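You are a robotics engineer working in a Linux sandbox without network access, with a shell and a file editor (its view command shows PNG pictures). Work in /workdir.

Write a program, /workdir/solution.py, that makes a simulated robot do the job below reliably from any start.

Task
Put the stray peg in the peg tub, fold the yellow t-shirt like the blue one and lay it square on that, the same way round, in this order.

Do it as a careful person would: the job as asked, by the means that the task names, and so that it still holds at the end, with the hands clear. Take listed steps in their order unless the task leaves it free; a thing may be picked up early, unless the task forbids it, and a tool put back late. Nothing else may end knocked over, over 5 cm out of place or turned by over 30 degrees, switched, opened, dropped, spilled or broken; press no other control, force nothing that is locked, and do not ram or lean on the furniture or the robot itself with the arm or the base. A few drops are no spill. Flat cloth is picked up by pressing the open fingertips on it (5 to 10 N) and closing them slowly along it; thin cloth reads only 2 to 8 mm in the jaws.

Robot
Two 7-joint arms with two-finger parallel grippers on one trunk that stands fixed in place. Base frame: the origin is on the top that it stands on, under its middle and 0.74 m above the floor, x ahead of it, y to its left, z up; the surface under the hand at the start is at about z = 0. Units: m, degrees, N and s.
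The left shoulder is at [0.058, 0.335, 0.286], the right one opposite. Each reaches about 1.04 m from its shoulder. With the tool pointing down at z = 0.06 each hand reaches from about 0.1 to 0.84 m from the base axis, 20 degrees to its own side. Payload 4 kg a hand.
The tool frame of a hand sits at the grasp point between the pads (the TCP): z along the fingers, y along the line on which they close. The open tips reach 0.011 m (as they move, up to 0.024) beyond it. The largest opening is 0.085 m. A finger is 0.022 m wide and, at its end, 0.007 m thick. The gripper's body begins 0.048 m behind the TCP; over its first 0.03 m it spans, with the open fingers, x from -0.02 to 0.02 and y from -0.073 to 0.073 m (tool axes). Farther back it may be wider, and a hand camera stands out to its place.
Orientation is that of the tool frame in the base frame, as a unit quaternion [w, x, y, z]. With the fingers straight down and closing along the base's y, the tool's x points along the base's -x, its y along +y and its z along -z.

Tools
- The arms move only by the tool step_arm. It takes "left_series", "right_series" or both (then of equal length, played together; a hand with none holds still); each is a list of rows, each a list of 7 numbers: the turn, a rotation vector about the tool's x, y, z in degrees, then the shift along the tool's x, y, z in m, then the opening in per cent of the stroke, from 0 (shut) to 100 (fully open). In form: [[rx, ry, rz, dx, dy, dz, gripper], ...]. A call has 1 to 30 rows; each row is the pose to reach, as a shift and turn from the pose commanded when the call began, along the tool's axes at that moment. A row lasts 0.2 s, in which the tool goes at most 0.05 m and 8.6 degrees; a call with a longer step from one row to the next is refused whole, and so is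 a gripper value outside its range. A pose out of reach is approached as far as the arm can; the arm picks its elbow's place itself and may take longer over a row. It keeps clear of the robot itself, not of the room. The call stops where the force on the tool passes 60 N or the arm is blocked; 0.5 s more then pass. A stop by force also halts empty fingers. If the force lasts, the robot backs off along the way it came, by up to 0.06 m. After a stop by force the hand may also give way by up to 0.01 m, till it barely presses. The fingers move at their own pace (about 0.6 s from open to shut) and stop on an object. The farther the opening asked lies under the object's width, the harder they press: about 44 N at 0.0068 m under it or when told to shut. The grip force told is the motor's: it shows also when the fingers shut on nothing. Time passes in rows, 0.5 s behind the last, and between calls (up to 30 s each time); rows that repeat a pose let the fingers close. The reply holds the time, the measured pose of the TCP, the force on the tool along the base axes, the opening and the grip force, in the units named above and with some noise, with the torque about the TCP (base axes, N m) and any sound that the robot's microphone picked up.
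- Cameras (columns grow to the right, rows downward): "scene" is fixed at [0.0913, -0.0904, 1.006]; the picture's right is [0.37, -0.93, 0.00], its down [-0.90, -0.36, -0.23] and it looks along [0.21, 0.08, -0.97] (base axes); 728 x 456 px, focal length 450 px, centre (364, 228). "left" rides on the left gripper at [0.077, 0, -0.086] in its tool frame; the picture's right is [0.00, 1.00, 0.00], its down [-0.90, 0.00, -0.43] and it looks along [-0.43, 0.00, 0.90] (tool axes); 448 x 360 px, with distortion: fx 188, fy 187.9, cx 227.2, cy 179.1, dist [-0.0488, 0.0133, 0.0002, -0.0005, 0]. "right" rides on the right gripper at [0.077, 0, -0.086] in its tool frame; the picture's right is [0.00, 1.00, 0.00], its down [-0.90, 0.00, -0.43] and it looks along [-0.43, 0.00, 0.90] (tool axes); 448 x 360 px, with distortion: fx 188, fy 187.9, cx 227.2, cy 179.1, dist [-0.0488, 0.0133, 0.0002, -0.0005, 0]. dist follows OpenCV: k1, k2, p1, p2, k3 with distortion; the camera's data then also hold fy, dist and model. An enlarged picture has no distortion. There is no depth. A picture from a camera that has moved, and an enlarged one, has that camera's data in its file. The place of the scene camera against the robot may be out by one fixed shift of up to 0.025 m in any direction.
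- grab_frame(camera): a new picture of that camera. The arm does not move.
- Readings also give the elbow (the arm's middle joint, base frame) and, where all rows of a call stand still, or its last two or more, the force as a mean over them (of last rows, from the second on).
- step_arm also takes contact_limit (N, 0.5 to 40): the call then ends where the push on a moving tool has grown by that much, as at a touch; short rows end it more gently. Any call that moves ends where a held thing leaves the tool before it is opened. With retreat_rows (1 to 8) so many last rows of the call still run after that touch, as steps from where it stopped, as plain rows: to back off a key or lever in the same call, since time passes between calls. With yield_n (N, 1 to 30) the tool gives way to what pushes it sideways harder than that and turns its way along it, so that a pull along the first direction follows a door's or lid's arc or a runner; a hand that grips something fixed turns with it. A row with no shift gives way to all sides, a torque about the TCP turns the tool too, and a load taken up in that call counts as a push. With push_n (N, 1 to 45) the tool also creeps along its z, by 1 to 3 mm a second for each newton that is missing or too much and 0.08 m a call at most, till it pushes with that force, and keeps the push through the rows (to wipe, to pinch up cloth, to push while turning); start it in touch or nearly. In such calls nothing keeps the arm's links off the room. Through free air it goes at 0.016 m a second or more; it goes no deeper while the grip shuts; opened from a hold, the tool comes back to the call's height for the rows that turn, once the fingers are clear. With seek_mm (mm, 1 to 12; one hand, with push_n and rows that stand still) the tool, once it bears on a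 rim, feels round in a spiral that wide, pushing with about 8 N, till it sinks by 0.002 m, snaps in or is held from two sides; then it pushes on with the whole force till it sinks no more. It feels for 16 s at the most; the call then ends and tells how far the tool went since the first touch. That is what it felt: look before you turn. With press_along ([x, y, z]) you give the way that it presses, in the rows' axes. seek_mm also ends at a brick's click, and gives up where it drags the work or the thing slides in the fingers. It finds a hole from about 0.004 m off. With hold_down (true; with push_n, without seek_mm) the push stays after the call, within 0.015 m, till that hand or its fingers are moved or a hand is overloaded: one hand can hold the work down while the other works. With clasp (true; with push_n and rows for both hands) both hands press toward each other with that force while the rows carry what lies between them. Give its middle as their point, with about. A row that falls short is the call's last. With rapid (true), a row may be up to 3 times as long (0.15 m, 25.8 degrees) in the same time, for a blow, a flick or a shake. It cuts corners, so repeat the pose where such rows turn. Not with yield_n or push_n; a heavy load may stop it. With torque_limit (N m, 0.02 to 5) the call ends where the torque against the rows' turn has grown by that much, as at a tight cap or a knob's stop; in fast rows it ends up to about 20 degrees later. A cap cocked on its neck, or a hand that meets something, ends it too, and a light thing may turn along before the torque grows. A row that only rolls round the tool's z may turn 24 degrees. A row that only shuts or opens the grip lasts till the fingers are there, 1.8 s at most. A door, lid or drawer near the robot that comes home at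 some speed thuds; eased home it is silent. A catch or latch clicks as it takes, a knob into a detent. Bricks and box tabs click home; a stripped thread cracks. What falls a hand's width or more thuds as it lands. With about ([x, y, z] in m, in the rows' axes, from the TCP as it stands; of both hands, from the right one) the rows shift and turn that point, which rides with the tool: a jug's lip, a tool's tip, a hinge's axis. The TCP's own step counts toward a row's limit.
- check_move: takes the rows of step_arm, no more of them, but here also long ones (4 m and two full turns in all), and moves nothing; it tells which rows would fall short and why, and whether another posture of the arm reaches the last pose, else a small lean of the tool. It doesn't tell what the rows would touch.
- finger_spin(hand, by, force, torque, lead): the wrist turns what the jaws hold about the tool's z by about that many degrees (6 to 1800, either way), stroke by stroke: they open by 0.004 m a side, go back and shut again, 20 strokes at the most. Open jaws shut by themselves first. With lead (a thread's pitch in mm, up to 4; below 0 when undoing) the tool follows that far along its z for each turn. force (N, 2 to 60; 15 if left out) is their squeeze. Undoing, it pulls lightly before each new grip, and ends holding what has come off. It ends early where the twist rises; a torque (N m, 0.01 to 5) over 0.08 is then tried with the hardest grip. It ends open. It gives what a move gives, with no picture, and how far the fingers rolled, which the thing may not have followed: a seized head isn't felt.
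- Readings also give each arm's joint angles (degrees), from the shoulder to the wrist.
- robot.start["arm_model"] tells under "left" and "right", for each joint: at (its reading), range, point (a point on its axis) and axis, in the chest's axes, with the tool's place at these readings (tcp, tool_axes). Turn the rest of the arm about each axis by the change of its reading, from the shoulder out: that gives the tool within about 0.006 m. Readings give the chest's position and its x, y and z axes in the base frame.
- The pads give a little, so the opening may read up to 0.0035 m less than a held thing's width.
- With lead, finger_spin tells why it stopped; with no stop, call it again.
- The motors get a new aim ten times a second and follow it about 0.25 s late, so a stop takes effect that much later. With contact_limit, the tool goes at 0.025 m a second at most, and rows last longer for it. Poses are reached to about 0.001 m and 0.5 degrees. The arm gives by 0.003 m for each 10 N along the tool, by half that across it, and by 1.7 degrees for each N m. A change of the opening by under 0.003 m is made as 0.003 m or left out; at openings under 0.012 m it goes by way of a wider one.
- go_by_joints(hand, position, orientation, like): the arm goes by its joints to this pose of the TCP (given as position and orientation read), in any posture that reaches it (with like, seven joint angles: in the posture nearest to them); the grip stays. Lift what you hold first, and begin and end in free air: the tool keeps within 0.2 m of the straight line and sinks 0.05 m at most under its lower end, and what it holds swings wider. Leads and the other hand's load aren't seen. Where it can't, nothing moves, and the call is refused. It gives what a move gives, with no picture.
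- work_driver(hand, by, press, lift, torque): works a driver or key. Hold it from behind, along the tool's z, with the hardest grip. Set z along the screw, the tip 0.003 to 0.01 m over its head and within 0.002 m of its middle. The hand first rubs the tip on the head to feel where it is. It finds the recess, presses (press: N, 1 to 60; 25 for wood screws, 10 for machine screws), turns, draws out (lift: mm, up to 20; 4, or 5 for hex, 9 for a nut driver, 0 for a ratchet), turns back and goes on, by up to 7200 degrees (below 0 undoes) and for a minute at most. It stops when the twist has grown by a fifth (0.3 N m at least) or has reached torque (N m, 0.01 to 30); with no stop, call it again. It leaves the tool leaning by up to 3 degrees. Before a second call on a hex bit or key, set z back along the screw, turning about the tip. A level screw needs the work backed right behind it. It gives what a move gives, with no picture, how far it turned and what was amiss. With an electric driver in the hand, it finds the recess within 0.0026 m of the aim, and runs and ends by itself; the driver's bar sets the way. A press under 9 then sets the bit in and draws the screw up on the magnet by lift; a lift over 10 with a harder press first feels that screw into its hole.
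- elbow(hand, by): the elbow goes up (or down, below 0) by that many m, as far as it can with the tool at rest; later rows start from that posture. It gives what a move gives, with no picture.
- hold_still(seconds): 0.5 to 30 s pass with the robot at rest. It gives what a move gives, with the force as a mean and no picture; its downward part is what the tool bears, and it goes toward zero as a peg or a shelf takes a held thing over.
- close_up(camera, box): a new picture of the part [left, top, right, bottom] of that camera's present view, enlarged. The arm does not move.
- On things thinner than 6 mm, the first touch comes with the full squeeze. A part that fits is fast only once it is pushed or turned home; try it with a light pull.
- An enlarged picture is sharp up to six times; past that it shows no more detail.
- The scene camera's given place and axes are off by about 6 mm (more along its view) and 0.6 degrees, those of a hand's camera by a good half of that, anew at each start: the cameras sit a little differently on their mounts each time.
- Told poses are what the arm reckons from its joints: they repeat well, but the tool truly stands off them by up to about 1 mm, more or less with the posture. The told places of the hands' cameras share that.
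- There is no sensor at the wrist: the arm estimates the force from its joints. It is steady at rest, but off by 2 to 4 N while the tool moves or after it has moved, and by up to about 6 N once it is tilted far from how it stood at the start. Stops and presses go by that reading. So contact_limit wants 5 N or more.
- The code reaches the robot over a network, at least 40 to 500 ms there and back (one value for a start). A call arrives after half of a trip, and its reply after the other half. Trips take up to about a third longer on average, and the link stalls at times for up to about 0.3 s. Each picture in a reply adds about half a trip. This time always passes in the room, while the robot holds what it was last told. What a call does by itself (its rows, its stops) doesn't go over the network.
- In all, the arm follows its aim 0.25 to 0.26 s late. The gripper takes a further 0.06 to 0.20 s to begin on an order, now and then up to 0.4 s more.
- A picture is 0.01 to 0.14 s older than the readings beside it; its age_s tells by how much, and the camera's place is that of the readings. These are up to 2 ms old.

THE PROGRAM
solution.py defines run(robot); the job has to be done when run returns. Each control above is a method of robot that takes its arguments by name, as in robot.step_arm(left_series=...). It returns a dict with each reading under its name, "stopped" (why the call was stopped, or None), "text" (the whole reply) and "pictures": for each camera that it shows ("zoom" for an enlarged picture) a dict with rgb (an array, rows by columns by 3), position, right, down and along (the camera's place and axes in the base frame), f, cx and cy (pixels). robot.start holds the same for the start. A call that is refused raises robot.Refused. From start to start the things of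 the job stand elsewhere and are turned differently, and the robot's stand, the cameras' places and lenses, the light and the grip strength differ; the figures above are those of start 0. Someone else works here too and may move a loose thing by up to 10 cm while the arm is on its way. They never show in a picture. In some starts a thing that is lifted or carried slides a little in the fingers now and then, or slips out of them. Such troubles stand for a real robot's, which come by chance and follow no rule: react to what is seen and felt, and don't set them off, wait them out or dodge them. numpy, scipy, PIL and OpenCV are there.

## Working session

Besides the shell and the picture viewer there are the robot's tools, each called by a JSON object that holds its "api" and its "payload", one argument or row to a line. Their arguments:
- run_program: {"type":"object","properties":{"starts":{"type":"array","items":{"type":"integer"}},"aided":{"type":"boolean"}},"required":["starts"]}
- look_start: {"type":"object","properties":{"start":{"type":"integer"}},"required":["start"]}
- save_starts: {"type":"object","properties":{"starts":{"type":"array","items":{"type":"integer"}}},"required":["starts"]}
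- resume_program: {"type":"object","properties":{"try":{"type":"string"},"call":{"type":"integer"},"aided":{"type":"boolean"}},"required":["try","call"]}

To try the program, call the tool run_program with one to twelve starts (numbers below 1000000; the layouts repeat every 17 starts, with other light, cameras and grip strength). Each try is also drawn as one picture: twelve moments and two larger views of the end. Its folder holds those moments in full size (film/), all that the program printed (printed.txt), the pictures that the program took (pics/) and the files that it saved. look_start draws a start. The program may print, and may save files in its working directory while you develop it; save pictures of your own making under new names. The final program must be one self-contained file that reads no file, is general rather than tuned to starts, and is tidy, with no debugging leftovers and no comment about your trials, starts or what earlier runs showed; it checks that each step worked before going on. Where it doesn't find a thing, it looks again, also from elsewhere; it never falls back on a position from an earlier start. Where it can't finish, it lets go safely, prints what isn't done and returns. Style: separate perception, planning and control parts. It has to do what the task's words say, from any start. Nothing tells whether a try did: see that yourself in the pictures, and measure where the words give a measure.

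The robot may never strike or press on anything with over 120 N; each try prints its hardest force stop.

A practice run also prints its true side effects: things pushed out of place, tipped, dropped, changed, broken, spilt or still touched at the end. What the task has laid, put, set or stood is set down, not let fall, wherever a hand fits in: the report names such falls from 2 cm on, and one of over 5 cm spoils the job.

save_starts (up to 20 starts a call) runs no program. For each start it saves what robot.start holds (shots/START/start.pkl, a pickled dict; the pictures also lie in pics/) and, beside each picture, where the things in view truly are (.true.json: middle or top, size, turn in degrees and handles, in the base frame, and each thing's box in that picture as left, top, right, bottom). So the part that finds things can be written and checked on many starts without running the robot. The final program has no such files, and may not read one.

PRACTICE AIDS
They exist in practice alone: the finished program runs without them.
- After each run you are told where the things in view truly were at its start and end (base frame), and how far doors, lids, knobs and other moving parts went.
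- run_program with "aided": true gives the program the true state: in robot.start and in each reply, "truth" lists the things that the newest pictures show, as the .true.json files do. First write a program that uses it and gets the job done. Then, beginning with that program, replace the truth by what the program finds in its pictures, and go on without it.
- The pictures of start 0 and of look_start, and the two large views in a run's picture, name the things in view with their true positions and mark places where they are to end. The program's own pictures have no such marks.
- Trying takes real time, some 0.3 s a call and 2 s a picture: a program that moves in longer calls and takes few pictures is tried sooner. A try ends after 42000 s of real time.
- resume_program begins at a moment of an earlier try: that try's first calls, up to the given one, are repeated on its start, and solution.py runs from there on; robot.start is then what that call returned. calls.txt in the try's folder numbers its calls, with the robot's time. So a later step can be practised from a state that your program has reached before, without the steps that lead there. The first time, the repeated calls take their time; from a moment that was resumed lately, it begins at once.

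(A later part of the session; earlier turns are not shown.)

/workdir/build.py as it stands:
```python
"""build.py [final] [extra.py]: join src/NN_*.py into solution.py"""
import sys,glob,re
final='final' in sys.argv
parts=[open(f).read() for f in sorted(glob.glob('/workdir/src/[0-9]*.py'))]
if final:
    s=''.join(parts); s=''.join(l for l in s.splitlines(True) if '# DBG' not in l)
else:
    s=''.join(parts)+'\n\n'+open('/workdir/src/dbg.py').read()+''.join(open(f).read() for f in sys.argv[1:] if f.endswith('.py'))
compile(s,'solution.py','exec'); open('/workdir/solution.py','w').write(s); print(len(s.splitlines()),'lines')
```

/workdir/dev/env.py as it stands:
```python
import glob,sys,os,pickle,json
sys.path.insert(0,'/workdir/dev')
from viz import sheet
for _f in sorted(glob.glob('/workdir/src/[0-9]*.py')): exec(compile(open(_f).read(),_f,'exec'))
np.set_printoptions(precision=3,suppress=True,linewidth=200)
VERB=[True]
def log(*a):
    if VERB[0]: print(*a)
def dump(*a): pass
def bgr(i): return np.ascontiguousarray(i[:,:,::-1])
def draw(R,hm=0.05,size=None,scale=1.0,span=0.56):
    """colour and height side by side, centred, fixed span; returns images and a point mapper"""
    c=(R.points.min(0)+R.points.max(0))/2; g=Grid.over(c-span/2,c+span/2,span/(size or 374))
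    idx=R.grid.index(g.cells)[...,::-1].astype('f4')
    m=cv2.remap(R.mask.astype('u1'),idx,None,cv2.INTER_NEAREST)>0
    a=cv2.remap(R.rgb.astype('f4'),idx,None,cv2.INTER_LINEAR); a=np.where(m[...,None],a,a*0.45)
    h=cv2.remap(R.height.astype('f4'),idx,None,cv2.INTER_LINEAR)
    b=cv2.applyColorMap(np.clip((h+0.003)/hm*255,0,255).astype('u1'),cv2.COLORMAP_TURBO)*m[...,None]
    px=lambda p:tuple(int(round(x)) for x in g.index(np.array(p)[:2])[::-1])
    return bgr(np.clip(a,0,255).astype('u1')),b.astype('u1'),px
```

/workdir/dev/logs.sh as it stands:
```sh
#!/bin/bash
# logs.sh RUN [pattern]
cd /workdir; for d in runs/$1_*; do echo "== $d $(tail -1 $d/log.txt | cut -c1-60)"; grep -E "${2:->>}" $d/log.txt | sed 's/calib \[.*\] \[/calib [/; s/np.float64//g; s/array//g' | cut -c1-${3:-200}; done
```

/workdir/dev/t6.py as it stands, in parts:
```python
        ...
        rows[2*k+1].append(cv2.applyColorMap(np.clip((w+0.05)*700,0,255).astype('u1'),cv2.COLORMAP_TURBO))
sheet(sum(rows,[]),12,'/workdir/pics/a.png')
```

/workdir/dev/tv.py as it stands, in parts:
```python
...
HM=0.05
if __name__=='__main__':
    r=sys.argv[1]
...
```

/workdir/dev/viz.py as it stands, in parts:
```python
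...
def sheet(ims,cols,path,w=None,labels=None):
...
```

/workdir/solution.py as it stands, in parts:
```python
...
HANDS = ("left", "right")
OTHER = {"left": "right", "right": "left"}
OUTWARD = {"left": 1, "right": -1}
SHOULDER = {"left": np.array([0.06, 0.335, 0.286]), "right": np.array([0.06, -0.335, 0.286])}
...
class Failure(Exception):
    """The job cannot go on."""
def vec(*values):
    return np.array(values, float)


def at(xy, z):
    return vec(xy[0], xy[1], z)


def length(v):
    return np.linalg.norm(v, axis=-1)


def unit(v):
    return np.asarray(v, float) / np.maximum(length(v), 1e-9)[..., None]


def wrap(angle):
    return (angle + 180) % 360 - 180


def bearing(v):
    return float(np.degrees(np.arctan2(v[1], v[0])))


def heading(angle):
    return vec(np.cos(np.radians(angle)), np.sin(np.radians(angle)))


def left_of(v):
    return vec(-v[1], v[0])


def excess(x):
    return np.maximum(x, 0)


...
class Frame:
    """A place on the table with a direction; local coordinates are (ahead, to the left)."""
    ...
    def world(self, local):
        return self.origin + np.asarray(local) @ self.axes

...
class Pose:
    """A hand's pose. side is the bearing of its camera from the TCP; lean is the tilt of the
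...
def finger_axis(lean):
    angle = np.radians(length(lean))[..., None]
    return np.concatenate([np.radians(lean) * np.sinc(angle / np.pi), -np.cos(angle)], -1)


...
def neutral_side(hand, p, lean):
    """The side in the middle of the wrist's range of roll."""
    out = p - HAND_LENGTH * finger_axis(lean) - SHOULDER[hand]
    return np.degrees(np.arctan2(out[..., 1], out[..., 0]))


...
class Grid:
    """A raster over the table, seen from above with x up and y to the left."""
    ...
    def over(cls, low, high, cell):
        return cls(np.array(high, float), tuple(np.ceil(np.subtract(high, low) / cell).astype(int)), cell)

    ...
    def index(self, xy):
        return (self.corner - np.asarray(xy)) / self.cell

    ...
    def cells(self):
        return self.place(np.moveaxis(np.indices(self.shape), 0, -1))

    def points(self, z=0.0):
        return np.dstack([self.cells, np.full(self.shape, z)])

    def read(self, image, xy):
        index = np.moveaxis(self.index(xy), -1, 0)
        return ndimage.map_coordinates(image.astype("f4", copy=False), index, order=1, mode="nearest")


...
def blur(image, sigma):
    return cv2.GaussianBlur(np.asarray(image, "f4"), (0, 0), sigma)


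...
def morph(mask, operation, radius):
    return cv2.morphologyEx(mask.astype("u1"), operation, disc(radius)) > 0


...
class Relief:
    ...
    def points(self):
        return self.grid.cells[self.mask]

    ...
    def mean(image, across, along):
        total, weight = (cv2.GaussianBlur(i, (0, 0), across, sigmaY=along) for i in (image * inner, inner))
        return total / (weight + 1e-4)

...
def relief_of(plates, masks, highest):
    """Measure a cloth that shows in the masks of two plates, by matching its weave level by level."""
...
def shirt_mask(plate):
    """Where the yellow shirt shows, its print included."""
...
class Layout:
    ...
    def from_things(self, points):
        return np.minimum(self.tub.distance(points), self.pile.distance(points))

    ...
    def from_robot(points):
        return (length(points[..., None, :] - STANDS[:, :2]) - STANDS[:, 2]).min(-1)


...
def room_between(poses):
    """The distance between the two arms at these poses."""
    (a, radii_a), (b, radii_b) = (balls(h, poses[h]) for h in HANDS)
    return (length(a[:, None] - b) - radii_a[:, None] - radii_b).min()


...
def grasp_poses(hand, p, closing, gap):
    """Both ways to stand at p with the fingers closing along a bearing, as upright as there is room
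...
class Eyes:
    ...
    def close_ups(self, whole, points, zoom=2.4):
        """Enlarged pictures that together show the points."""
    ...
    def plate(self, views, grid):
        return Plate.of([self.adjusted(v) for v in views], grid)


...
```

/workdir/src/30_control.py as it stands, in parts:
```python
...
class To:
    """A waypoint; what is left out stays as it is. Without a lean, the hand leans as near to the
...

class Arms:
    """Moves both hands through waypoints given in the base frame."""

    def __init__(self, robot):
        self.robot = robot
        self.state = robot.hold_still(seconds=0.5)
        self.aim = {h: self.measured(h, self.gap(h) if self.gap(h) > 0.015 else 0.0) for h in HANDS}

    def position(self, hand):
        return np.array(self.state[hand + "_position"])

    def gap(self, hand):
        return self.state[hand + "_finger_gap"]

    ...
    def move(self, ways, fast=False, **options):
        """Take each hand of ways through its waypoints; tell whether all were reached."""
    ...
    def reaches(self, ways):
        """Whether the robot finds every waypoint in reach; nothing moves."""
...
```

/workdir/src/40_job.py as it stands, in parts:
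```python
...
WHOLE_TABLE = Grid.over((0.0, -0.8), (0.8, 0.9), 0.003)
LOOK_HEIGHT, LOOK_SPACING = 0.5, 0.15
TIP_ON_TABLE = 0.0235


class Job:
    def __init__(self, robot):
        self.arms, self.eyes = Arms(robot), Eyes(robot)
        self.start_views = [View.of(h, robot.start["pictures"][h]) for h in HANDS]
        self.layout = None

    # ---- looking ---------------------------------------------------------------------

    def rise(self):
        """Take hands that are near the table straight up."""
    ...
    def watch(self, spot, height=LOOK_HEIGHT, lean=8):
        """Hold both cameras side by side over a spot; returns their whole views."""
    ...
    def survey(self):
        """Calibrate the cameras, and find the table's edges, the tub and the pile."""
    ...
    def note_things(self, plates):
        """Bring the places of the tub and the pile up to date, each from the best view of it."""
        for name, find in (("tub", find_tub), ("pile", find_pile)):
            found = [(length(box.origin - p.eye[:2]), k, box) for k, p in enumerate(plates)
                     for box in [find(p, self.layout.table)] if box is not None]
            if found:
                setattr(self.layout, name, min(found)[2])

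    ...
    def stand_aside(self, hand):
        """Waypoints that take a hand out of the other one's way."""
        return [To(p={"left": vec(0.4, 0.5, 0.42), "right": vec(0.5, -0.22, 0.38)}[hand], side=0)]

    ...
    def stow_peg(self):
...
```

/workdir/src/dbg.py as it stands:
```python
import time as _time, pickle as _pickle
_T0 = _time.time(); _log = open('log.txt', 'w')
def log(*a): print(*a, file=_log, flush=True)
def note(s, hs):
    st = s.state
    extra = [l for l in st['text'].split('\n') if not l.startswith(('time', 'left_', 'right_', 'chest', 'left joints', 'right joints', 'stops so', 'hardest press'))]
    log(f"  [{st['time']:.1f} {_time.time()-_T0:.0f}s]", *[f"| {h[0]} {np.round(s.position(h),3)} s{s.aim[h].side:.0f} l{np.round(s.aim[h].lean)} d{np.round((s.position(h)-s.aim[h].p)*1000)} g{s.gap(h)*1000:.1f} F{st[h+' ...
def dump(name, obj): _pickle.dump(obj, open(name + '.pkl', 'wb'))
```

{"api": "run_program", "payload": {
  "starts": [11,24,18,20],
  "aided": true
}}

```text
start 11: the program crashed; ended at 17 s after 13 calls; force stops 0; side effects: none; picture: runs/022_start11/film.png
truly, at the start (base frame, m): stray peg middle [0.104, -0.005, 0.005], turned -100.0 degrees; peg tub top [0.346, -0.099, 0.004], turned -102.0 degrees; yellow t-shirt middle [0.315, 0.164, 0.022], its own corners (two of the hem, then the upper outer ends) [[0.367, 0.159, 0.005], [0.347, 0.155, 0.002], [0.292, 0.228, 0.001], [0.381, 0.069, 0.001]], the middle of its top edge [0.259, 0.132, 0.002], 23% lying open; peg tub middle [0.346, -0.099, 0.02], turned -102.0 degrees; folded blue t-shirt middle [0.324, 0.459, 0.031], turned 118.0 degrees; folded green t-shirt middle [0.322, 0.471, 0.01], turned 116.0 degrees
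truly, at the end (base frame, m): stray peg middle [0.104, -0.005, 0.005], turned -100.0 degrees; peg tub top [0.346, -0.099, 0.004], turned -102.0 degrees; yellow t-shirt middle [0.315, 0.164, 0.022], its own corners (two of the hem, then the upper outer ends) [[0.367, 0.159, 0.005], [0.347, 0.155, 0.002], [0.292, 0.228, 0.001], [0.381, 0.069, 0.001]], the middle of its top edge [0.259, 0.132, 0.002], 23% lying open
Traceback (most recent call last):
  File "solution.py", line 979, in run
    job=Job(robot); job.survey()
                    ~~~~~~~~~~^^
  File "solution.py", line 842, in survey
    dump('calib', (views, close))  # DBG
    ~~~~^^^^^^^^^^^^^^^^^^^^^^^^^
  File "solution.py", line 977, in dump
    def dump(name, obj): _pickle.dump(obj, open(name + '.pkl', 'wb'))
                         ~~~~~~~~~~~~^^^^^^^^^^^^^^^^^^^^^^^^^^^^^^^^
_pickle.PicklingError: Can't pickle <class '<run_path>.View'>: import of module '<run_path>' failed

start 24: the program crashed; ended at 20 s after 13 calls; force stops 0; side effects: none; picture: runs/022_start24/film.png
truly, at the start (base frame, m): stray peg middle [0.114, -0.088, 0.005], turned -159.0 degrees; peg tub top [0.327, -0.102, 0.004], turned 55.0 degrees; yellow t-shirt middle [0.331, 0.202, 0.022], its own corners (two of the hem, then the upper outer ends) [[0.382, 0.216, 0.005], [0.364, 0.204, 0.002], [0.286, 0.253, 0.001], [0.427, 0.137, 0.001]], the middle of its top edge [0.29, 0.151, 0.002], 23% lying open; peg tub middle [0.327, -0.102, 0.02], turned 55.0 degrees; folded blue t-shirt middle [0.312, 0.512, 0.031], turned 87.0 degrees; folded green t-shirt middle [0.314, 0.523, 0.01], turned 84.0 degrees
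truly, at the end (base frame, m): stray peg middle [0.114, -0.088, 0.005], turned -159.0 degrees; peg tub top [0.327, -0.102, 0.004], turned 55.0 degrees; yellow t-shirt middle [0.331, 0.202, 0.022], its own corners (two of the hem, then the upper outer ends) [[0.382, 0.216, 0.005], [0.364, 0.204, 0.002], [0.286, 0.253, 0.001], [0.427, 0.137, 0.001]], the middle of its top edge [0.29, 0.151, 0.002], 23% lying open
Traceback (most recent call last):
  File "solution.py", line 979, in run
    job=Job(robot); job.survey()
                    ~~~~~~~~~~^^
  File "solution.py", line 842, in survey
    dump('calib', (views, close))  # DBG
    ~~~~^^^^^^^^^^^^^^^^^^^^^^^^^
  File "solution.py", line 977, in dump
    def dump(name, obj): _pickle.dump(obj, open(name + '.pkl', 'wb'))
                         ~~~~~~~~~~~~^^^^^^^^^^^^^^^^^^^^^^^^^^^^^^^^
_pickle.PicklingError: Can't pickle <class '<run_path>.View'>: import of module '<run_path>' failed

start 18: the program crashed; ended at 12 s after 12 calls; force stops 0; side effects: none; picture: runs/022_start18/film.png
truly, at the start (base frame, m): stray peg middle [0.318, -0.033, 0.005], turned -45.0 degrees; peg tub top [0.473, -0.133, 0.004], turned 80.0 degrees; yellow t-shirt middle [0.33, 0.151, 0.022], its own corners (two of the hem, then the upper outer ends) [[0.383, 0.151, 0.005], [0.363, 0.145, 0.002], [0.3, 0.211, 0.001], [0.406, 0.063, 0.001]], the middle of its top edge [0.278, 0.112, 0.002], 23% lying open; peg tub middle [0.473, -0.133, 0.02], turned 80.0 degrees; folded blue t-shirt middle [0.307, 0.48, 0.031], turned 62.0 degrees; folded green t-shirt middle [0.314, 0.482, 0.01], turned 60.0 degrees
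truly, at the end (base frame, m): stray peg middle [0.318, -0.033, 0.005], turned -45.0 degrees; peg tub top [0.473, -0.133, 0.004], turned 80.0 degrees; yellow t-shirt middle [0.33, 0.151, 0.022], its own corners (two of the hem, then the upper outer ends) [[0.383, 0.151, 0.005], [0.363, 0.145, 0.002], [0.3, 0.211, 0.001], [0.406, 0.063, 0.001]], the middle of its top edge [0.278, 0.112, 0.002], 23% lying open
Traceback (most recent call last):
  File "solution.py", line 979, in run
    job=Job(robot); job.survey()
                    ~~~~~~~~~~^^
  File "solution.py", line 842, in survey
    dump('calib', (views, close))  # DBG
    ~~~~^^^^^^^^^^^^^^^^^^^^^^^^^
  File "solution.py", line 977, in dump
    def dump(name, obj): _pickle.dump(obj, open(name + '.pkl', 'wb'))
                         ~~~~~~~~~~~~^^^^^^^^^^^^^^^^^^^^^^^^^^^^^^^^
_pickle.PicklingError: Can't pickle <class '<run_path>.View'>: import of module '<run_path>' failed

start 20: the program crashed; ended at 10 s after 12 calls; force stops 0; side effects: none; picture: runs/022_start20/film.png
truly, at the start (base frame, m): stray peg middle [0.191, -0.005, 0.005], turned -140.0 degrees; peg tub top [0.424, -0.144, 0.004], turned 62.0 degrees; yellow t-shirt middle [0.331, 0.186, 0.022], its own corners (two of the hem, then the upper outer ends) [[0.381, 0.199, 0.005], [0.364, 0.188, 0.002], [0.286, 0.237, 0.001], [0.425, 0.119, 0.001]], the middle of its top edge [0.289, 0.136, 0.002], 23% lying open; peg tub middle [0.424, -0.144, 0.02], turned 62.0 degrees; folded blue t-shirt middle [0.363, 0.488, 0.031], turned 84.0 degrees; folded green t-shirt middle [0.366, 0.501, 0.01], turned 82.0 degrees
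truly, at the end (base frame, m): stray peg middle [0.191, -0.005, 0.005], turned -140.0 degrees; peg tub top [0.424, -0.144, 0.004], turned 62.0 degrees; yellow t-shirt middle [0.331, 0.186, 0.022], its own corners (two of the hem, then the upper outer ends) [[0.381, 0.199, 0.005], [0.364, 0.188, 0.002], [0.286, 0.237, 0.001], [0.425, 0.119, 0.001]], the middle of its top edge [0.289, 0.136, 0.002], 23% lying open
Traceback (most recent call last):
  File "solution.py", line 979, in run
    job=Job(robot); job.survey()
                    ~~~~~~~~~~^^
  File "solution.py", line 842, in survey
    dump('calib', (views, close))  # DBG
    ~~~~^^^^^^^^^^^^^^^^^^^^^^^^^
  File "solution.py", line 977, in dump
    def dump(name, obj): _pickle.dump(obj, open(name + '.pkl', 'wb'))
                         ~~~~~~~~~~~~^^^^^^^^^^^^^^^^^^^^^^^^^^^^^^^^
_pickle.PicklingError: Can't pickle <class '<run_path>.View'>: import of module '<run_path>' failed
```

```bash
cd /workdir; dev/logs.sh 022 '>>|calib|^peg|straight|refused' 250
```

```text
== runs/022_start11   [14.8 11s] | r [ 0.4  -0.05  0.5 ] s-0 l[8. 2.] d[0. 0. 0.
  straighten left [-5.3, 2.0, -21.5, 69.6, 3.2, 100.7, -15.3] [10.1, 1.4, -5.1, 70.0, 2.4, 100.7, -14.6]
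  straighten right [81.8, 22.1, 72.5, 55.5, -22.2, 107.3, -20.8] [32.9, 15.6, -14.7, 53.5, 8.7, 104.3, -44.3]
== runs/022_start18   [10.2 9s] | r [ 0.4  -0.05  0.5 ] s0 l[8. 2.] d[0. 0. 0.] 
  straighten right [64.5, 15.8, 36.0, 54.8, -7.2, 104.1, -32.5] [39.9, 15.0, -3.4, 53.7, 5.1, 104.0, -41.5]
== runs/022_start20   [9.1 8s] | r [ 0.4  -0.05  0.5 ] s0 l[8. 2.] d[0. 0. 0.] g
  straighten right [67.0, 16.3, 40.6, 54.8, -8.9, 104.6, -31.0] [40.3, 15.1, -2.6, 53.6, 4.7, 104.3, -41.1]
== runs/022_start24   [17.8 13s] | r [ 0.4  -0.05  0.5 ] s-0 l[8. 2.] d[0. 0. 0.
  straighten left [102.8, 5.9, 100.5, 71.7, -5.5, 101.4, -4.2] [22.1, 1.0, 7.4, 70.5, 2.0, 100.7, -14.2]
  straighten right [77.9, 19.3, 61.8, 55.5, -17.0, 105.7, -24.5] [33.1, 15.7, -14.4, 53.4, 8.5, 104.4, -44.2]
```

```bash
cd /workdir/src && cat > ../dev/ed.py <<'E'
import os; os.chdir('/workdir/src')
def sub(p,a,b):
    s=open(p).read(); assert a in s,(p,a); open(p,'w').write(s.replace(a,b))
def between(p,a,b,new):
    s=open(p).read(); i=s.index(a); j=s.index(b,i+1) if b else len(s); open(p,'w').write(s[:i]+new+s[j:])
def add(p,t): open(p,'a').write(t)
E
cat > 13_shirt.py <<'E'


# ======================================================================================
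# Perception: how the shirt lies
# ======================================================================================

@dataclass
class Spot:
    """A place on the shirt's edge to pinch, with the direction from there into the cloth."""
    xy: np.ndarray
    inward: np.ndarray
    merit: float = 0.0


def edge_spots(relief):
    """Every point of the outline, with a merit that is high at thin, sharp corners."""
    grid, outline = relief.grid, relief.outline()
    mask = relief.mask.astype("f4")
    reach = 0.016 / grid.cell
    cover = blur(mask, reach)
    thickness = grid.read(blur(np.clip(relief.height, 0, 0.05) * mask, reach), outline) / grid.read(cover, outline)
    inward = unit(np.stack([-grid.read(g, outline) for g in np.gradient(cover)], -1))
    sharp = 0.5 - grid.read(cover, outline)
    exposed = 0.5 - grid.read(blur(mask, 2.5 * reach), outline)
    merit = 2 * sharp + 2 * exposed - excess(thickness - 0.006) / 0.03
    return [Spot(*values) for values in zip(outline, inward, merit)]


def corners(relief):
    """The best corners of the outline, best first."""
    found = []
    for spot in sorted(edge_spots(relief), key=lambda s: -s.merit):
        if len(found) < 9 and all(length(spot.xy - other.xy) > 0.055 for other in found):
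            found.append(spot)
    return found
E
cat > 21_spread.py <<'E'


# ======================================================================================
# Planning: spreading the shirt
# ======================================================================================

PINCH_GAP, TIP_ON_TABLE = 0.045, 0.0235
HANG_HEIGHT = 0.46


def hanging_length(span):
    """About how far the shirt hangs down from hands that hold it stretched this far apart."""
    return float(np.clip(0.57 - 0.53 * span, 0.3, 0.5))


def footprint(span):
    """Points round the room that the shirt takes once laid, from the hands to its far end."""
    half, long = max(span / 2, 0.15) if span else 0.09, hanging_length(span)
    side = np.linspace((0, half), (long, min(half, 0.19)), 8)
    return np.vstack([side, side * (1, -1), np.linspace(side[-1], side[-1] * (1, -1), 5), [(0, 0)]])


def laying_place(layout, span, room, hands=HANDS):
    """Where the hands end a lay toward the robot: the frame's direction points along the shirt."""
    x, y, angle = (g.reshape(-1, 1) for g in np.meshgrid(np.arange(0.09, 0.36, 0.01), np.arange(-0.16, 0.3, 0.01),
                                                          np.radians(np.arange(-35, 36, 5))))

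    def placed(points):
        return np.stack([x + points[:, 0] * np.cos(angle) - points[:, 1] * np.sin(angle),
                         y + points[:, 0] * np.sin(angle) + points[:, 1] * np.cos(angle)], -1)

    cloth, tips = placed(room), placed(np.array([(0, OUTWARD[h] * span / 2) for h in hands]))
    shoulders = np.array([SHOULDER[h][:2] for h in hands])
    cost = ((excess(0.045 - layout.from_things(cloth)) ** 2).max(1) * 1500
            + (excess(0.02 - layout.from_robot(cloth)) ** 2).max(1) * 2500
            + (excess(cloth[..., 0] - layout.edge + 0.035) ** 2).max(1) * 700
            + excess(0.05 - layout.from_things(tips)).sum(1) * 150
            + excess(0.075 - layout.from_robot(tips)).sum(1) * 150
            + (excess(0.25 - length(tips - shoulders)) ** 2).sum(1) * 60
            + 2.5 * angle[:, 0] ** 2 + 2 * np.abs(y[:, 0] - 0.06) - 1.5 * x[:, 0])
    best = np.argmin(cost)
    return Frame(vec(x[best, 0], y[best, 0]), float(np.degrees(angle[best, 0])))


def can_pinch(layout, spot):
    """Whether the open fingers fit there, on the table and clear of other things."""
    tips = spot.xy + np.outer((-1, 1), spot.inward) * PINCH_GAP / 2
    return layout.from_things(tips).min() > 0.016 and layout.from_robot(tips).min() > 0.03


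@dataclass
class Hold:
    """Poses in which both hands pinch, and how far the line between them then has to turn."""
    pinches: dict
    turn: float
    cost: float


def plan_hold(spots):
    """How the hands pinch their spots so that they can then be lifted side by side."""
    turn = wrap(90 - bearing(spots["left"].xy - spots["right"].xy))
    ways = [grasp_poses(h, at(spots[h].xy, TIP_ON_TABLE), bearing(spots[h].inward), PINCH_GAP) for h in HANDS]
    holds = []
    for pair in itertools.product(*ways):
        poses = {h: way[1] for h, way in zip(HANDS, pair)}
        span = length(poses["left"].p - poses["right"].p)
        hung = {h: Pose(vec(0.4, 0.08 + OUTWARD[h] * span / 2, 0.2), q.side + turn, vec(0, 0), 0) for h, q in poses.items()}
        cost = (sum(way[0] for way in pair) + excess(0.02 - min(room_between(poses), room_between(hung))) / 0.005
                + sum(excess(abs(q.side - OUTWARD[h] * -20) - 120) / 60 for h, q in hung.items())
                + (turn / 110) ** 4)
        holds.append(Hold(poses, turn, float(cost)))
    return min(holds, key=lambda hold: hold.cost)


def pair_merit(relief, a, b, held):
    """How much a hold at two corners promises to open the shirt."""
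    span = length(a.xy - b.xy)
    beyond = ((relief.points - a.xy) @ left_of(b.xy - a.xy) > 0).mean()
    again = sum(any(length(s.xy - xy) < 0.05 for xy in held) for s in (a, b))
    return (a.merit + b.merit + 0.5 * min(a.merit, b.merit) + 3 * min(span, 0.3) - 10 * excess(0.16 - span)
            - 1.5 * min(beyond, 1 - beyond) - (0, 0.1, 1.2)[again])


def opening_holds(layout, relief, held):
    """Holds at pairs of the shirt's corners, the most promising first."""
    spots = [s for s in corners(relief) if can_pinch(layout, s)]
    pairs = sorted(((pair_merit(relief, a, b, held), a, b) for a, b in itertools.combinations(spots, 2)),
                   key=lambda pair: -pair[0])
    holds = []
    for merit, a, b in pairs[:6]:
        hold = min((plan_hold(dict(zip(HANDS, order))) for order in ((a, b), (b, a))), key=lambda h: h.cost)
        holds.append(replace(hold, cost=0.3 * hold.cost - merit))
    return sorted(holds, key=lambda hold: hold.cost)
E
cat > 41_cloth.py <<'E'

    # ---- handling cloth --------------------------------------------------------------

    def look_at_shirt(self):
        """The shirt's relief, from a place where both cameras see all of it."""
        eyes = self.eyes
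        for spot in (self.shirt_place, None, None, (0.36, 0.3), (0.48, 0.0), None):
            views = self.watch(self.shirt_place if spot is None else spot)
            wide = [eyes.plate([v], WHOLE_TABLE) for v in views]
            self.note_things(wide)
            masks = [shirt_mask(p) for p in wide]
            places = WHOLE_TABLE.cells[masks[0] | masks[1]]
            if (masks[0] & masks[1]).sum() * WHOLE_TABLE.cell ** 2 < 0.008:
                continue
            middle = (places.min(0) + places.max(0)) / 2
            whole = all(morph(p.seen, cv2.MORPH_ERODE, 2)[m].all() for p, m in zip(wide, masks))
            moved, self.shirt_place = length(middle - self.shirt_place), middle
            if whole or moved < 0.02:
                grid = Grid.over(places.min(0) - 0.03, places.max(0) + 0.03, 0.00125)
                plates = [eyes.plate([v] + eyes.close_ups(v, WHOLE_TABLE.points()[m]), grid) for v, m in zip(views, masks)]
                relief = relief_of(plates, [shirt_mask(p) for p in plates], 0.085)
                if relief.area > 0.07:
                    self.level = np.clip(np.percentile(relief.height[relief.mask], 12) - 0.003, -0.007, 0.004)
                relief.height -= self.level
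                snapshot(self, plates, relief)  # DBG
                return relief
        raise Failure("the yellow shirt was not found")

    def holding(self):
        return [h for h in HANDS if self.arms.aim[h].gap == 0 and self.arms.gap(h) > 0.0007]

    def approach(self, pinches):
        """Waypoints to just over the pinches; a hand without one stands aside."""
        return {h: [To(p=pinches[h].p - 0.06 * finger_axis(pinches[h].lean), side=pinches[h].side,
                       lean=pinches[h].lean, gap=pinches[h].gap)] if h in pinches else self.stand_aside(h)
                for h in HANDS}

    def descent(self, pinches):
        """Waypoints that set the open fingertips on the cloth and close them along the table."""
        ways = {}
        for hand, q in pinches.items():
            slant = abs(finger_axis(q.lean)[:2] @ heading(q.side + 90))
            p = q.p + vec(0, 0, slant * q.gap / 4)
            ways[hand] = [To(p=p - 0.012 * finger_axis(q.lean), lean=q.lean, rows=2), To(p=p, lean=q.lean, rows=2),
                          To(p=q.p + vec(0, 0, 0.002), lean=q.lean, gap=0, rows=5)]
        return ways

    def can_reach(self, pinches):
        return self.arms.reaches({h: w + [To(p=pinches[h].p, lean=pinches[h].lean)] * (h in pinches)
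                                  for h, w in self.approach(pinches).items()})

    def pinch(self, pinches):
        """Pinch the cloth; tell whether every hand has it."""
        done = self.arms.move(self.approach(pinches), fast=True) and self.arms.move(self.descent(pinches))
        return done and set(self.holding()) == set(pinches)

    def release(self, away=None):
        """Open the closed hands where they are, and draw them up from the cloth."""
        ways = {}
        for hand, aim in self.arms.aim.items():
            if aim.gap == 0:
                back = at((0, 0) if away is None else away, 0)
                ways[hand] = [To(p=aim.p + vec(0, 0, 0.002), lean=aim.lean, gap=0.025, rows=3),
                              To(p=aim.p + back - 0.03 * finger_axis(aim.lean), lean=aim.lean, rows=2),
                              To(p=aim.p + back - 0.13 * finger_axis(aim.lean), wish=aim.lean)]
        if ways:
            self.arms.move(ways, fast=True)

    def abreast(self, middle, angle, span, z, sides, **how):
        """One waypoint for each hand of sides: span apart, across the direction angle."""
        ways = {}
        for hand, side in sides.items():
            p = at(middle + heading(angle + 90) * OUTWARD[hand] * span / 2, z)
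            neutral = neutral_side(hand, p, vec(0, 0))
            ways[hand] = [To(p=p, side=np.clip(side + angle, neutral - 140, neutral + 140), **how)]
        return ways

    def hang_up(self, hold):
        """Lift the pinched shirt and turn it to hang across the table; returns the hands' sides."""
        ends = np.array([hold.pinches[h].p[:2] for h in HANDS])
        span, goal = length(ends[0] - ends[1]), self.hanging_place()
        sides = {h: hold.pinches[h].side + hold.turn for h in HANDS}
        stages = [self.abreast(ends.mean(0) + (goal - ends.mean(0)) * t ** 1.3, -hold.turn * (1 - t), span * 0.97,
                               TIP_ON_TABLE + (HANG_HEIGHT - TIP_ON_TABLE) * t ** 0.8, sides, step=0.05)
                  for t in (0.1, 0.3, 0.55, 0.8, 1)]
        self.arms.move(joined(stages))
        return sides

    def hanging_place(self):
        between = (self.layout.tub.origin[1] + self.layout.pile.origin[1]) / 2
        return vec(min(0.42, self.layout.edge - 0.1), np.clip(between, 0.03, 0.14))

    def span(self):
        return float(length(self.arms.position("left") - self.arms.position("right")))

    def stretch(self, sides):
        """Draw the hands apart till the cloth between them is taut."""
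        self.arms.move(self.abreast(self.hanging_place(), 0, 0.52, HANG_HEIGHT, sides, step=0.015), contact_limit=6)

    def lay(self, place, span, sides):
        """Lay the hanging shirt toward the robot, so that its lower end trails."""
        long = hanging_length(span)
        drag = float(np.clip(self.layout.edge - 0.01 - place.world((long, 0))[0], 0.03, 0.08))
        path = [(long + drag, min(HANG_HEIGHT + 0.02, long + 0.07), 1), (long + drag, long + 0.03, 3),
                (0.6 * long + drag / 2, 0.6 * long, 1), (0.05, 0.06, 1), (0, 0.032, 2)]
        done = self.arms.move(joined([self.abreast(place.world((ahead, 0)), place.angle, span, z, sides, rows=rows)
                                      for ahead, z, rows in path]))
        self.shirt_place = place.world((long / 2, 0))
        return done

    def put_down(self, sides, room=footprint):
        """Lay the shirt down from whichever hands hold it, and let go."""
        for _ in range(3):
            hands = self.holding()
            if not hands:
                break
            span = self.span() - 0.012 if len(hands) == 2 else 0.0
            if len(hands) == 1:
                self.arms.move({OTHER[hands[0]]: [replace(w, gap=0.03) for w in self.stand_aside(OTHER[hands[0]])]}, fast=True)
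            place = laying_place(self.layout, span, room(span), hands)
            log('lay', hands, round(span, 3), place)  # DBG
            if self.lay(place, span, {h: sides[h] for h in hands}) or self.arms.aim[hands[0]].p[2] < 0.07:
                break
        self.laid_at = [self.arms.position(h)[:2] for h in self.holding()]
        self.release()

    def shake_out(self, hold):
        """Pinch, lift, stretch and lay the shirt."""
        if not self.pinch(hold.pinches):
            self.release()
            return
        sides = self.hang_up(hold)
        if len(self.holding()) == 2:
            self.stretch(sides)
        held_snapshot(self)  # DBG
        self.put_down(sides)
E
python3 - <<'E'
import sys; sys.path.insert(0,'/workdir/dev')
from ed import *
sub('40_job.py','TIP_ON_TABLE = 0.0235\n','')
sub('40_job.py','        self.layout = None\n','        self.layout = None\n        self.shirt_place = vec(0.38, 0.1)\n        self.level = 0.0\n        self.laid_at = []\n')
sub('30_control.py','class Arms:','''def joined(stages):
    """One set of ways from several that follow each other."""
    return {hand: [w for stage in stages for w in stage[hand]] for hand in stages[0]}


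class Arms:''')
between('dbg.py','def dump',None,'''import dataclasses as _dc
def _plain(o):
    if _dc.is_dataclass(o): return {'__c': type(o).__name__, **{f.name: _plain(getattr(o, f.name)) for f in _dc.fields(o)}}
    if isinstance(o, dict): return {k: _plain(v) for k, v in o.items()}
    if isinstance(o, (list, tuple)): return [_plain(v) for v in o]
    if isinstance(o, np.ndarray) and o.ndim == 3 and o.shape[2] == 3 and o.size > 9000: return np.clip(o + .5, 0, 255).astype('u1')
    return o
def dump(name, obj): _pickle.dump(_plain(obj), open(name + '.pkl', 'wb'))
_N = [0]; _TRUTH = {}
class Spy:
    def __init__(s, r): s._r = r
    def __getattr__(s, k):
        f = getattr(s._r, k)
        if k not in ('grab_frame', 'close_up'): return f
        def g(**kw):
            r = f(**kw)
            for t in r.get('truth', []):
                if 'centre' in t: _TRUTH[t['name']] = t
            return r
        return g
def snapshot(job, plates, relief):
    _N[0] += 1; t = _TRUTH.get('yellow t-shirt', {})
    dump('look%02d' % _N[0], dict(plates=plates, relief=relief, layout=job.layout, truth=dict(_TRUTH), laid_at=job.laid_at, level=job.level, time=job.arms.state['time']))
    log('LOOK', _N[0], 'area %.3f' % relief.area, 'open', t.get('lies_open'), 'level %.4f' % job.level)
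def held_snapshot(job):
    job.eyes.robot.grab_frame(camera='scene'); t = _TRUTH.get('yellow t-shirt')
    log('HELD span %.3f' % job.span(), [round(job.arms.gap(h) * 1000, 1) for h in HANDS], t and {h: np.round(length(np.array(t['own_corners'] + [t['neck']]) - job.arms.position(h)) * 100).astype(int).tolist() for h in HANDS})
''')
add('../dev/env.py','''def unplain(o):
    if isinstance(o,dict) and '__c' in o: return globals()[o['__c']](**{k:unplain(v) for k,v in o.items() if k!='__c'})
    if isinstance(o,dict): return {k:unplain(v) for k,v in o.items()}
    if isinstance(o,list): return [unplain(v) for v in o]
    return o
def load(p): return unplain(pickle.load(open(p,'rb')))
''')
sub('../dev/env.py',"for _f in sorted(glob.glob('/workdir/src/[0-9]*.py')): exec(compile(open(_f).read(),_f,'exec'))","exec(compile(''.join(open(_f).read() for _f in sorted(glob.glob('/workdir/src/[0-9]*.py'))),'/workdir/solution.py','exec'))")
E
cat > ../dev/s4.py <<'E'
def run(robot):
    job=Job(Spy(robot)); job.survey()
    job.stow_peg()
    for k in range(NHOLD):
        R=job.look_at_shirt()
        for hold in opening_holds(job.layout,R,job.laid_at):
            if job.can_reach(hold.pinches): break
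        log('HOLD',{h:(q.p[:2].round(3).tolist(),round(q.side),q.lean.tolist()) for h,q in hold.pinches.items()},round(hold.turn),round(hold.cost,2))
        dump('hold%02d'%_N[0],hold)
        job.shake_out(hold)
    job.look_at_shirt()
    log('done')
NHOLD=1
E
cd ..; python3 build.py dev/s4.py
```

```text
1287 lines
```

{"api": "run_program", "payload": {
  "starts": [11],
  "aided": true
}}

```text
start 11: the program ran to its end; ended at 57 s after 42 calls; force stops 0; side effects: none; picture: runs/023_start11/film.png
truly, at the start (base frame, m): stray peg middle [0.104, -0.005, 0.005], turned -100.0 degrees; peg tub top [0.346, -0.099, 0.004], turned -102.0 degrees; yellow t-shirt middle [0.315, 0.164, 0.022], its own corners (two of the hem, then the upper outer ends) [[0.367, 0.159, 0.005], [0.347, 0.155, 0.002], [0.292, 0.228, 0.001], [0.381, 0.069, 0.001]], the middle of its top edge [0.259, 0.132, 0.002], 23% lying open; peg tub middle [0.346, -0.099, 0.02], turned -102.0 degrees; folded blue t-shirt middle [0.324, 0.459, 0.031], turned 118.0 degrees; folded green t-shirt middle [0.322, 0.471, 0.01], turned 116.0 degrees
truly, at the end (base frame, m): stray peg middle [0.353, -0.077, 0.009], turned -98.0 degrees; peg tub top [0.346, -0.099, 0.004], turned -102.0 degrees; yellow t-shirt middle [0.315, 0.162, 0.021], its own corners (two of the hem, then the upper outer ends) [[0.368, 0.159, 0.005], [0.347, 0.154, 0.002], [0.292, 0.228, 0.001], [0.385, 0.063, 0.001]], the middle of its top edge [0.252, 0.127, 0.002], 23% lying open
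```

```bash
cd /workdir; dev/logs.sh 023 '.' 230 | tail -42
```

```text
== runs/023_start11 done
  [3.6 2s] | l [0.4   0.289 0.42 ] s-90 l[0. 0.] d[ 0. -1.  0.] g85.2 F[-1.5, 1.0, 0.8] e0.38 | r [ 0.4   -0.089  0.42 ] s90 l[0. 0.] d[1. 1. 0.] g85.2 F[-1.0, 0.1, -1.4] e-0.21
  [8.0 7s] | l [0.4  0.25 0.5 ] s0 l[8. 0.] d[-0. -0.  0.] g85.2 F[0.4, 1.3, 0.5] e0.34 | r [ 0.4  -0.05  0.5 ] s0 l[8. 2.] d[ 0. -0. -0.] g85.2 F[-1.6, -0.3, -2.2] e-0.17
  straighten right [81.7, 22.3, 72.5, 55.4, -22.3, 107.4, -20.8] [33.2, 15.8, -14.2, 53.2, 8.5, 104.6, -44.0]
  [12.9 10s] | r [ 0.4  -0.05  0.5 ] s0 l[8. 2.] d[0. 0. 0.] g85.2 F[-1.1, -0.9, -1.6] e-0.27
calib [-0.2  0.   0.1 -0.3 -0.   0.2 -0.2 -0.7 -0.4 -0.4 -0.7  0.9] inl 456 780 0.0010317095019502247
layout Layout(table=Box(origin=([0.2165, 0.0165]), angle=0.0, size=([0.633, 1.419]), top=0.0), tub=Box(origin=([ 0.34683214, -0.09857227]), angle=(77.7352294921875), size=([0.13351678, 0.09349503]), top=0.04), pile=Box(origin=([0.
  [18.4 17s] | l [0.34  0.21  0.379] s0 l[-8.  0.] d[ 0. -1. -1.] g85.2 F[0.9, 0.1, -0.1] e0.34 | r [ 0.34 -0.09  0.38] s0 l[-8.  0.] d[1. 0. 0.] g85.2 F[-2.6, -0.6, -1.3] e-0.29
  straighten left [0.2, 5.3, -22.3, 88.6, -1.0, 94.0, -22.8] [14.2, 4.5, -6.5, 89.0, -2.3, 94.0, -21.0]
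  [20.4 19s] | l [0.34 0.21 0.38] s0 l[-8. -0.] d[0. 0. 0.] g85.2 F[0.7, 0.1, -0.5] e0.33
peg Box(origin=([ 0.1059165 , -0.00621733]), angle=79.78975972172718, size=([0.07554302, 0.02338593]), top=0.01) Pose(p=([ 0.1059165 , -0.00621733,  0.026     ]), side=(79.7897597217272), lean=([-10., -46.]), gap=0.034) 0.00139380
  [25.2 23s] | r [0.129 0.092 0.118] s80 l[-10. -42.] d[ 2.  1. -0.] g50.1 F[-1.7, -0.2, 0.2] e0.01 | l [0.4  0.5  0.42] s0 l[0. 0.] d[0. 0. 0.] g85.2 F[-1.2, -0.4, 0.9] e0.35
  [30.0 28s] | r [ 0.106 -0.008  0.026] s80 l[-10. -46.] d[1. 2. 0.] g12.3 F[0.1, -0.9, 0.4] e0.01
  [31.2 29s] | r [ 0.106 -0.008  0.11 ] s80 l[-10. -46.] d[ 2.  1. -1.] g12.3 F[-0.9, -0.1, -0.5] e-0.02
  [33.7 32s] | r [ 0.35  -0.099  0.13 ] s77 l[0. 0.] d[2. 1. 0.] g12.3 F[-2.5, 0.1, -3.1] e-0.30
tub Box(origin=([ 0.34865328, -0.09869049]), angle=(77.90524291992188), size=([0.13283286, 0.09443618]), top=0.04)
  [35.4 34s] | r [ 0.35  -0.097  0.044] s77 l[0. 0.] d[2. 2. 2.] g12.0 F[-3.0, -0.9, 5.1] e-0.26
  [36.6 35s] | r [ 0.35  -0.097  0.044] s78 l[0. 0.] d[0. 0. 0.] g12.0 F[-2.3, -0.7, -1.5] e-0.26 
    >> ["stopped in row 2 (right hand): the force on the tool changed by as much as was asked; the commanded pose now lies on the row's line, as far along as the tool got"] [[18.1, 37.7, -28.8, 119.5, 35.0, 31.1, 5.2]]
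  [39.3 37s] | r [ 0.348 -0.1    0.22 ] s78 l[0. 0.] d[-0. -1.  1.] g27.9 F[-2.9, -1.3, -0.8] e-0.33
  [42.0 40s] | l [0.358 0.25  0.5  ] s0 l[8. 0.] d[-2.  0. -0.] g85.2 F[-1.8, 1.1, 2.4] e0.34 | r [ 0.359 -0.052  0.5  ] s0 l[8. 0.] d[-1. -2.  0.] g85.2 F[-2.7, 0.2, -1.4] e-0.26
LOOK 1 area 0.029 open 0.23 level 0.0000
HOLD {'left': ([0.212, 0.143], -66, [-4.0, 10.0]), 'right': ([0.401, 0.072], 35, [0.0, 0.0])} -69 -1.56
  [46.6 45s] | l [0.213 0.135 0.082] s-66 l[-4. 10.] d[-3.  2. -1.] g45.3 F[-0.4, 2.3, 1.4] e0.22 | r [0.402 0.072 0.084] s35 l[0. 0.] d[ 1. -0.  1.] g45.3 F[-0.3, 0.0, -0.9] e-0.11
  [49.9 75s] | l [0.212 0.145 0.029] s-66 l[-4. 10.] d[0. 1. 3.] g0.0 F[3.7, -0.2, 10.0] e0.17 | r [0.4   0.073 0.028] s35 l[0. 0.] d[-1.  2.  3.] g2.7 F[-4.5, 0.9, 1.2] e-0.09
  [53.4 107s] | l [0.218 0.123 0.153] s-66 l[-4. 10.] d[-3.  2. -0.] g24.9 F[-1.3, 0.0, -1.0] e0.26 | r [0.401 0.071 0.157] s35 l[0. 0.] d[ 0. -1.  1.] g24.9 F[-2.6, -0.4, -2.6] e-0.14
  [55.4 109s] | l [0.328 0.312 0.5  ] s0 l[8. 0.] d[-2.  1. -0.] g85.2 F[-2.9, 0.8, 0.5] e0.36 | r [0.329 0.009 0.5  ] s0 l[8. 2.] d[-1. -1.  0.] g85.2 F[-2.9, 0.0, -2.4] e-0.24
LOOK 2 area 0.030 open 0.23 level 0.0000
done
```

```bash
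cd /workdir; cat > dev/see.py <<'E'
"""see.py RUN[:start,..] [first last] [size] [h]: looks of runs, one row per start"""
from env import *
def panel(f,size,hm=0.05,span=0.56):
    d=load(f); R=d['relief']; a,b,px=draw(R,size=size,hm=hm,span=span)
    t=d['truth'].get('yellow t-shirt')
    for im in (a,b):
        if t:
            for p,c in zip(t['own_corners']+[t['neck']],[(255,0,0),(255,255,0),(0,0,255),(255,0,255),(255,255,255)]): cv2.circle(im,px(p),3,c,-1)
        hf=f.replace('look','hold')
        if os.path.exists(hf):
            H=load(hf)
            for h,q in (H.pinches if hasattr(H,'pinches') else H).items():
                n=heading(q.side+90)*q.gap/2; cv2.line(im,px(q.p[:2]-n),px(q.p[:2]+n),(0,255,0) if h=='left' else (255,255,255),2)
    return a,b,d
if __name__=='__main__':
    run,_,st=sys.argv[1].partition(':'); A=sys.argv[2:]
    lo,hi=(int(A[0]),int(A[1])) if len(A)>1 else (1,99); size=int(A[2]) if len(A)>2 else 300; H='h' in A
    ds=[f'/workdir/runs/{run}_start{s}' for s in st.split(',')] if st else sorted(glob.glob(f'/workdir/runs/{run}_*'),key=lambda d:int(d.split('start')[1]))
    rows=[];labs=[]
    for d in ds:
        fs=sorted(glob.glob(d+'/look*.pkl')); fs=fs[lo:] if lo<0 else [f for f in fs if lo<=int(f[-6:-4])<=hi]
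        ps=[panel(f,size,span=0.3 if 'z' in A else 0.56) for f in fs]
        rows.append([p[0] for p in ps]); labs.append([f"{d.split('start')[1]}.{int(f[-6:-4])}" for f in fs])
        if H: rows.append([p[1] for p in ps]); labs.append(['']*len(ps))
    n=max(map(len,rows)); blank=np.zeros_like(rows[0][0])
    per=max(1,1650//(n*size))
    if H and per>1:
        rows=[r+[blank]*(n-len(r)) for r in rows]; labs=[l+['']*(n-len(l)) for l in labs]
    sheet([x for r in rows for x in r+[blank]*(n-len(r))],n*per,'/workdir/pics/a.png',labels=[x for l in labs for x in l+['']*(n-len(l))])
E
python3 dev/see.py 023 1 2 400 h z
```

```text
(no output)
```

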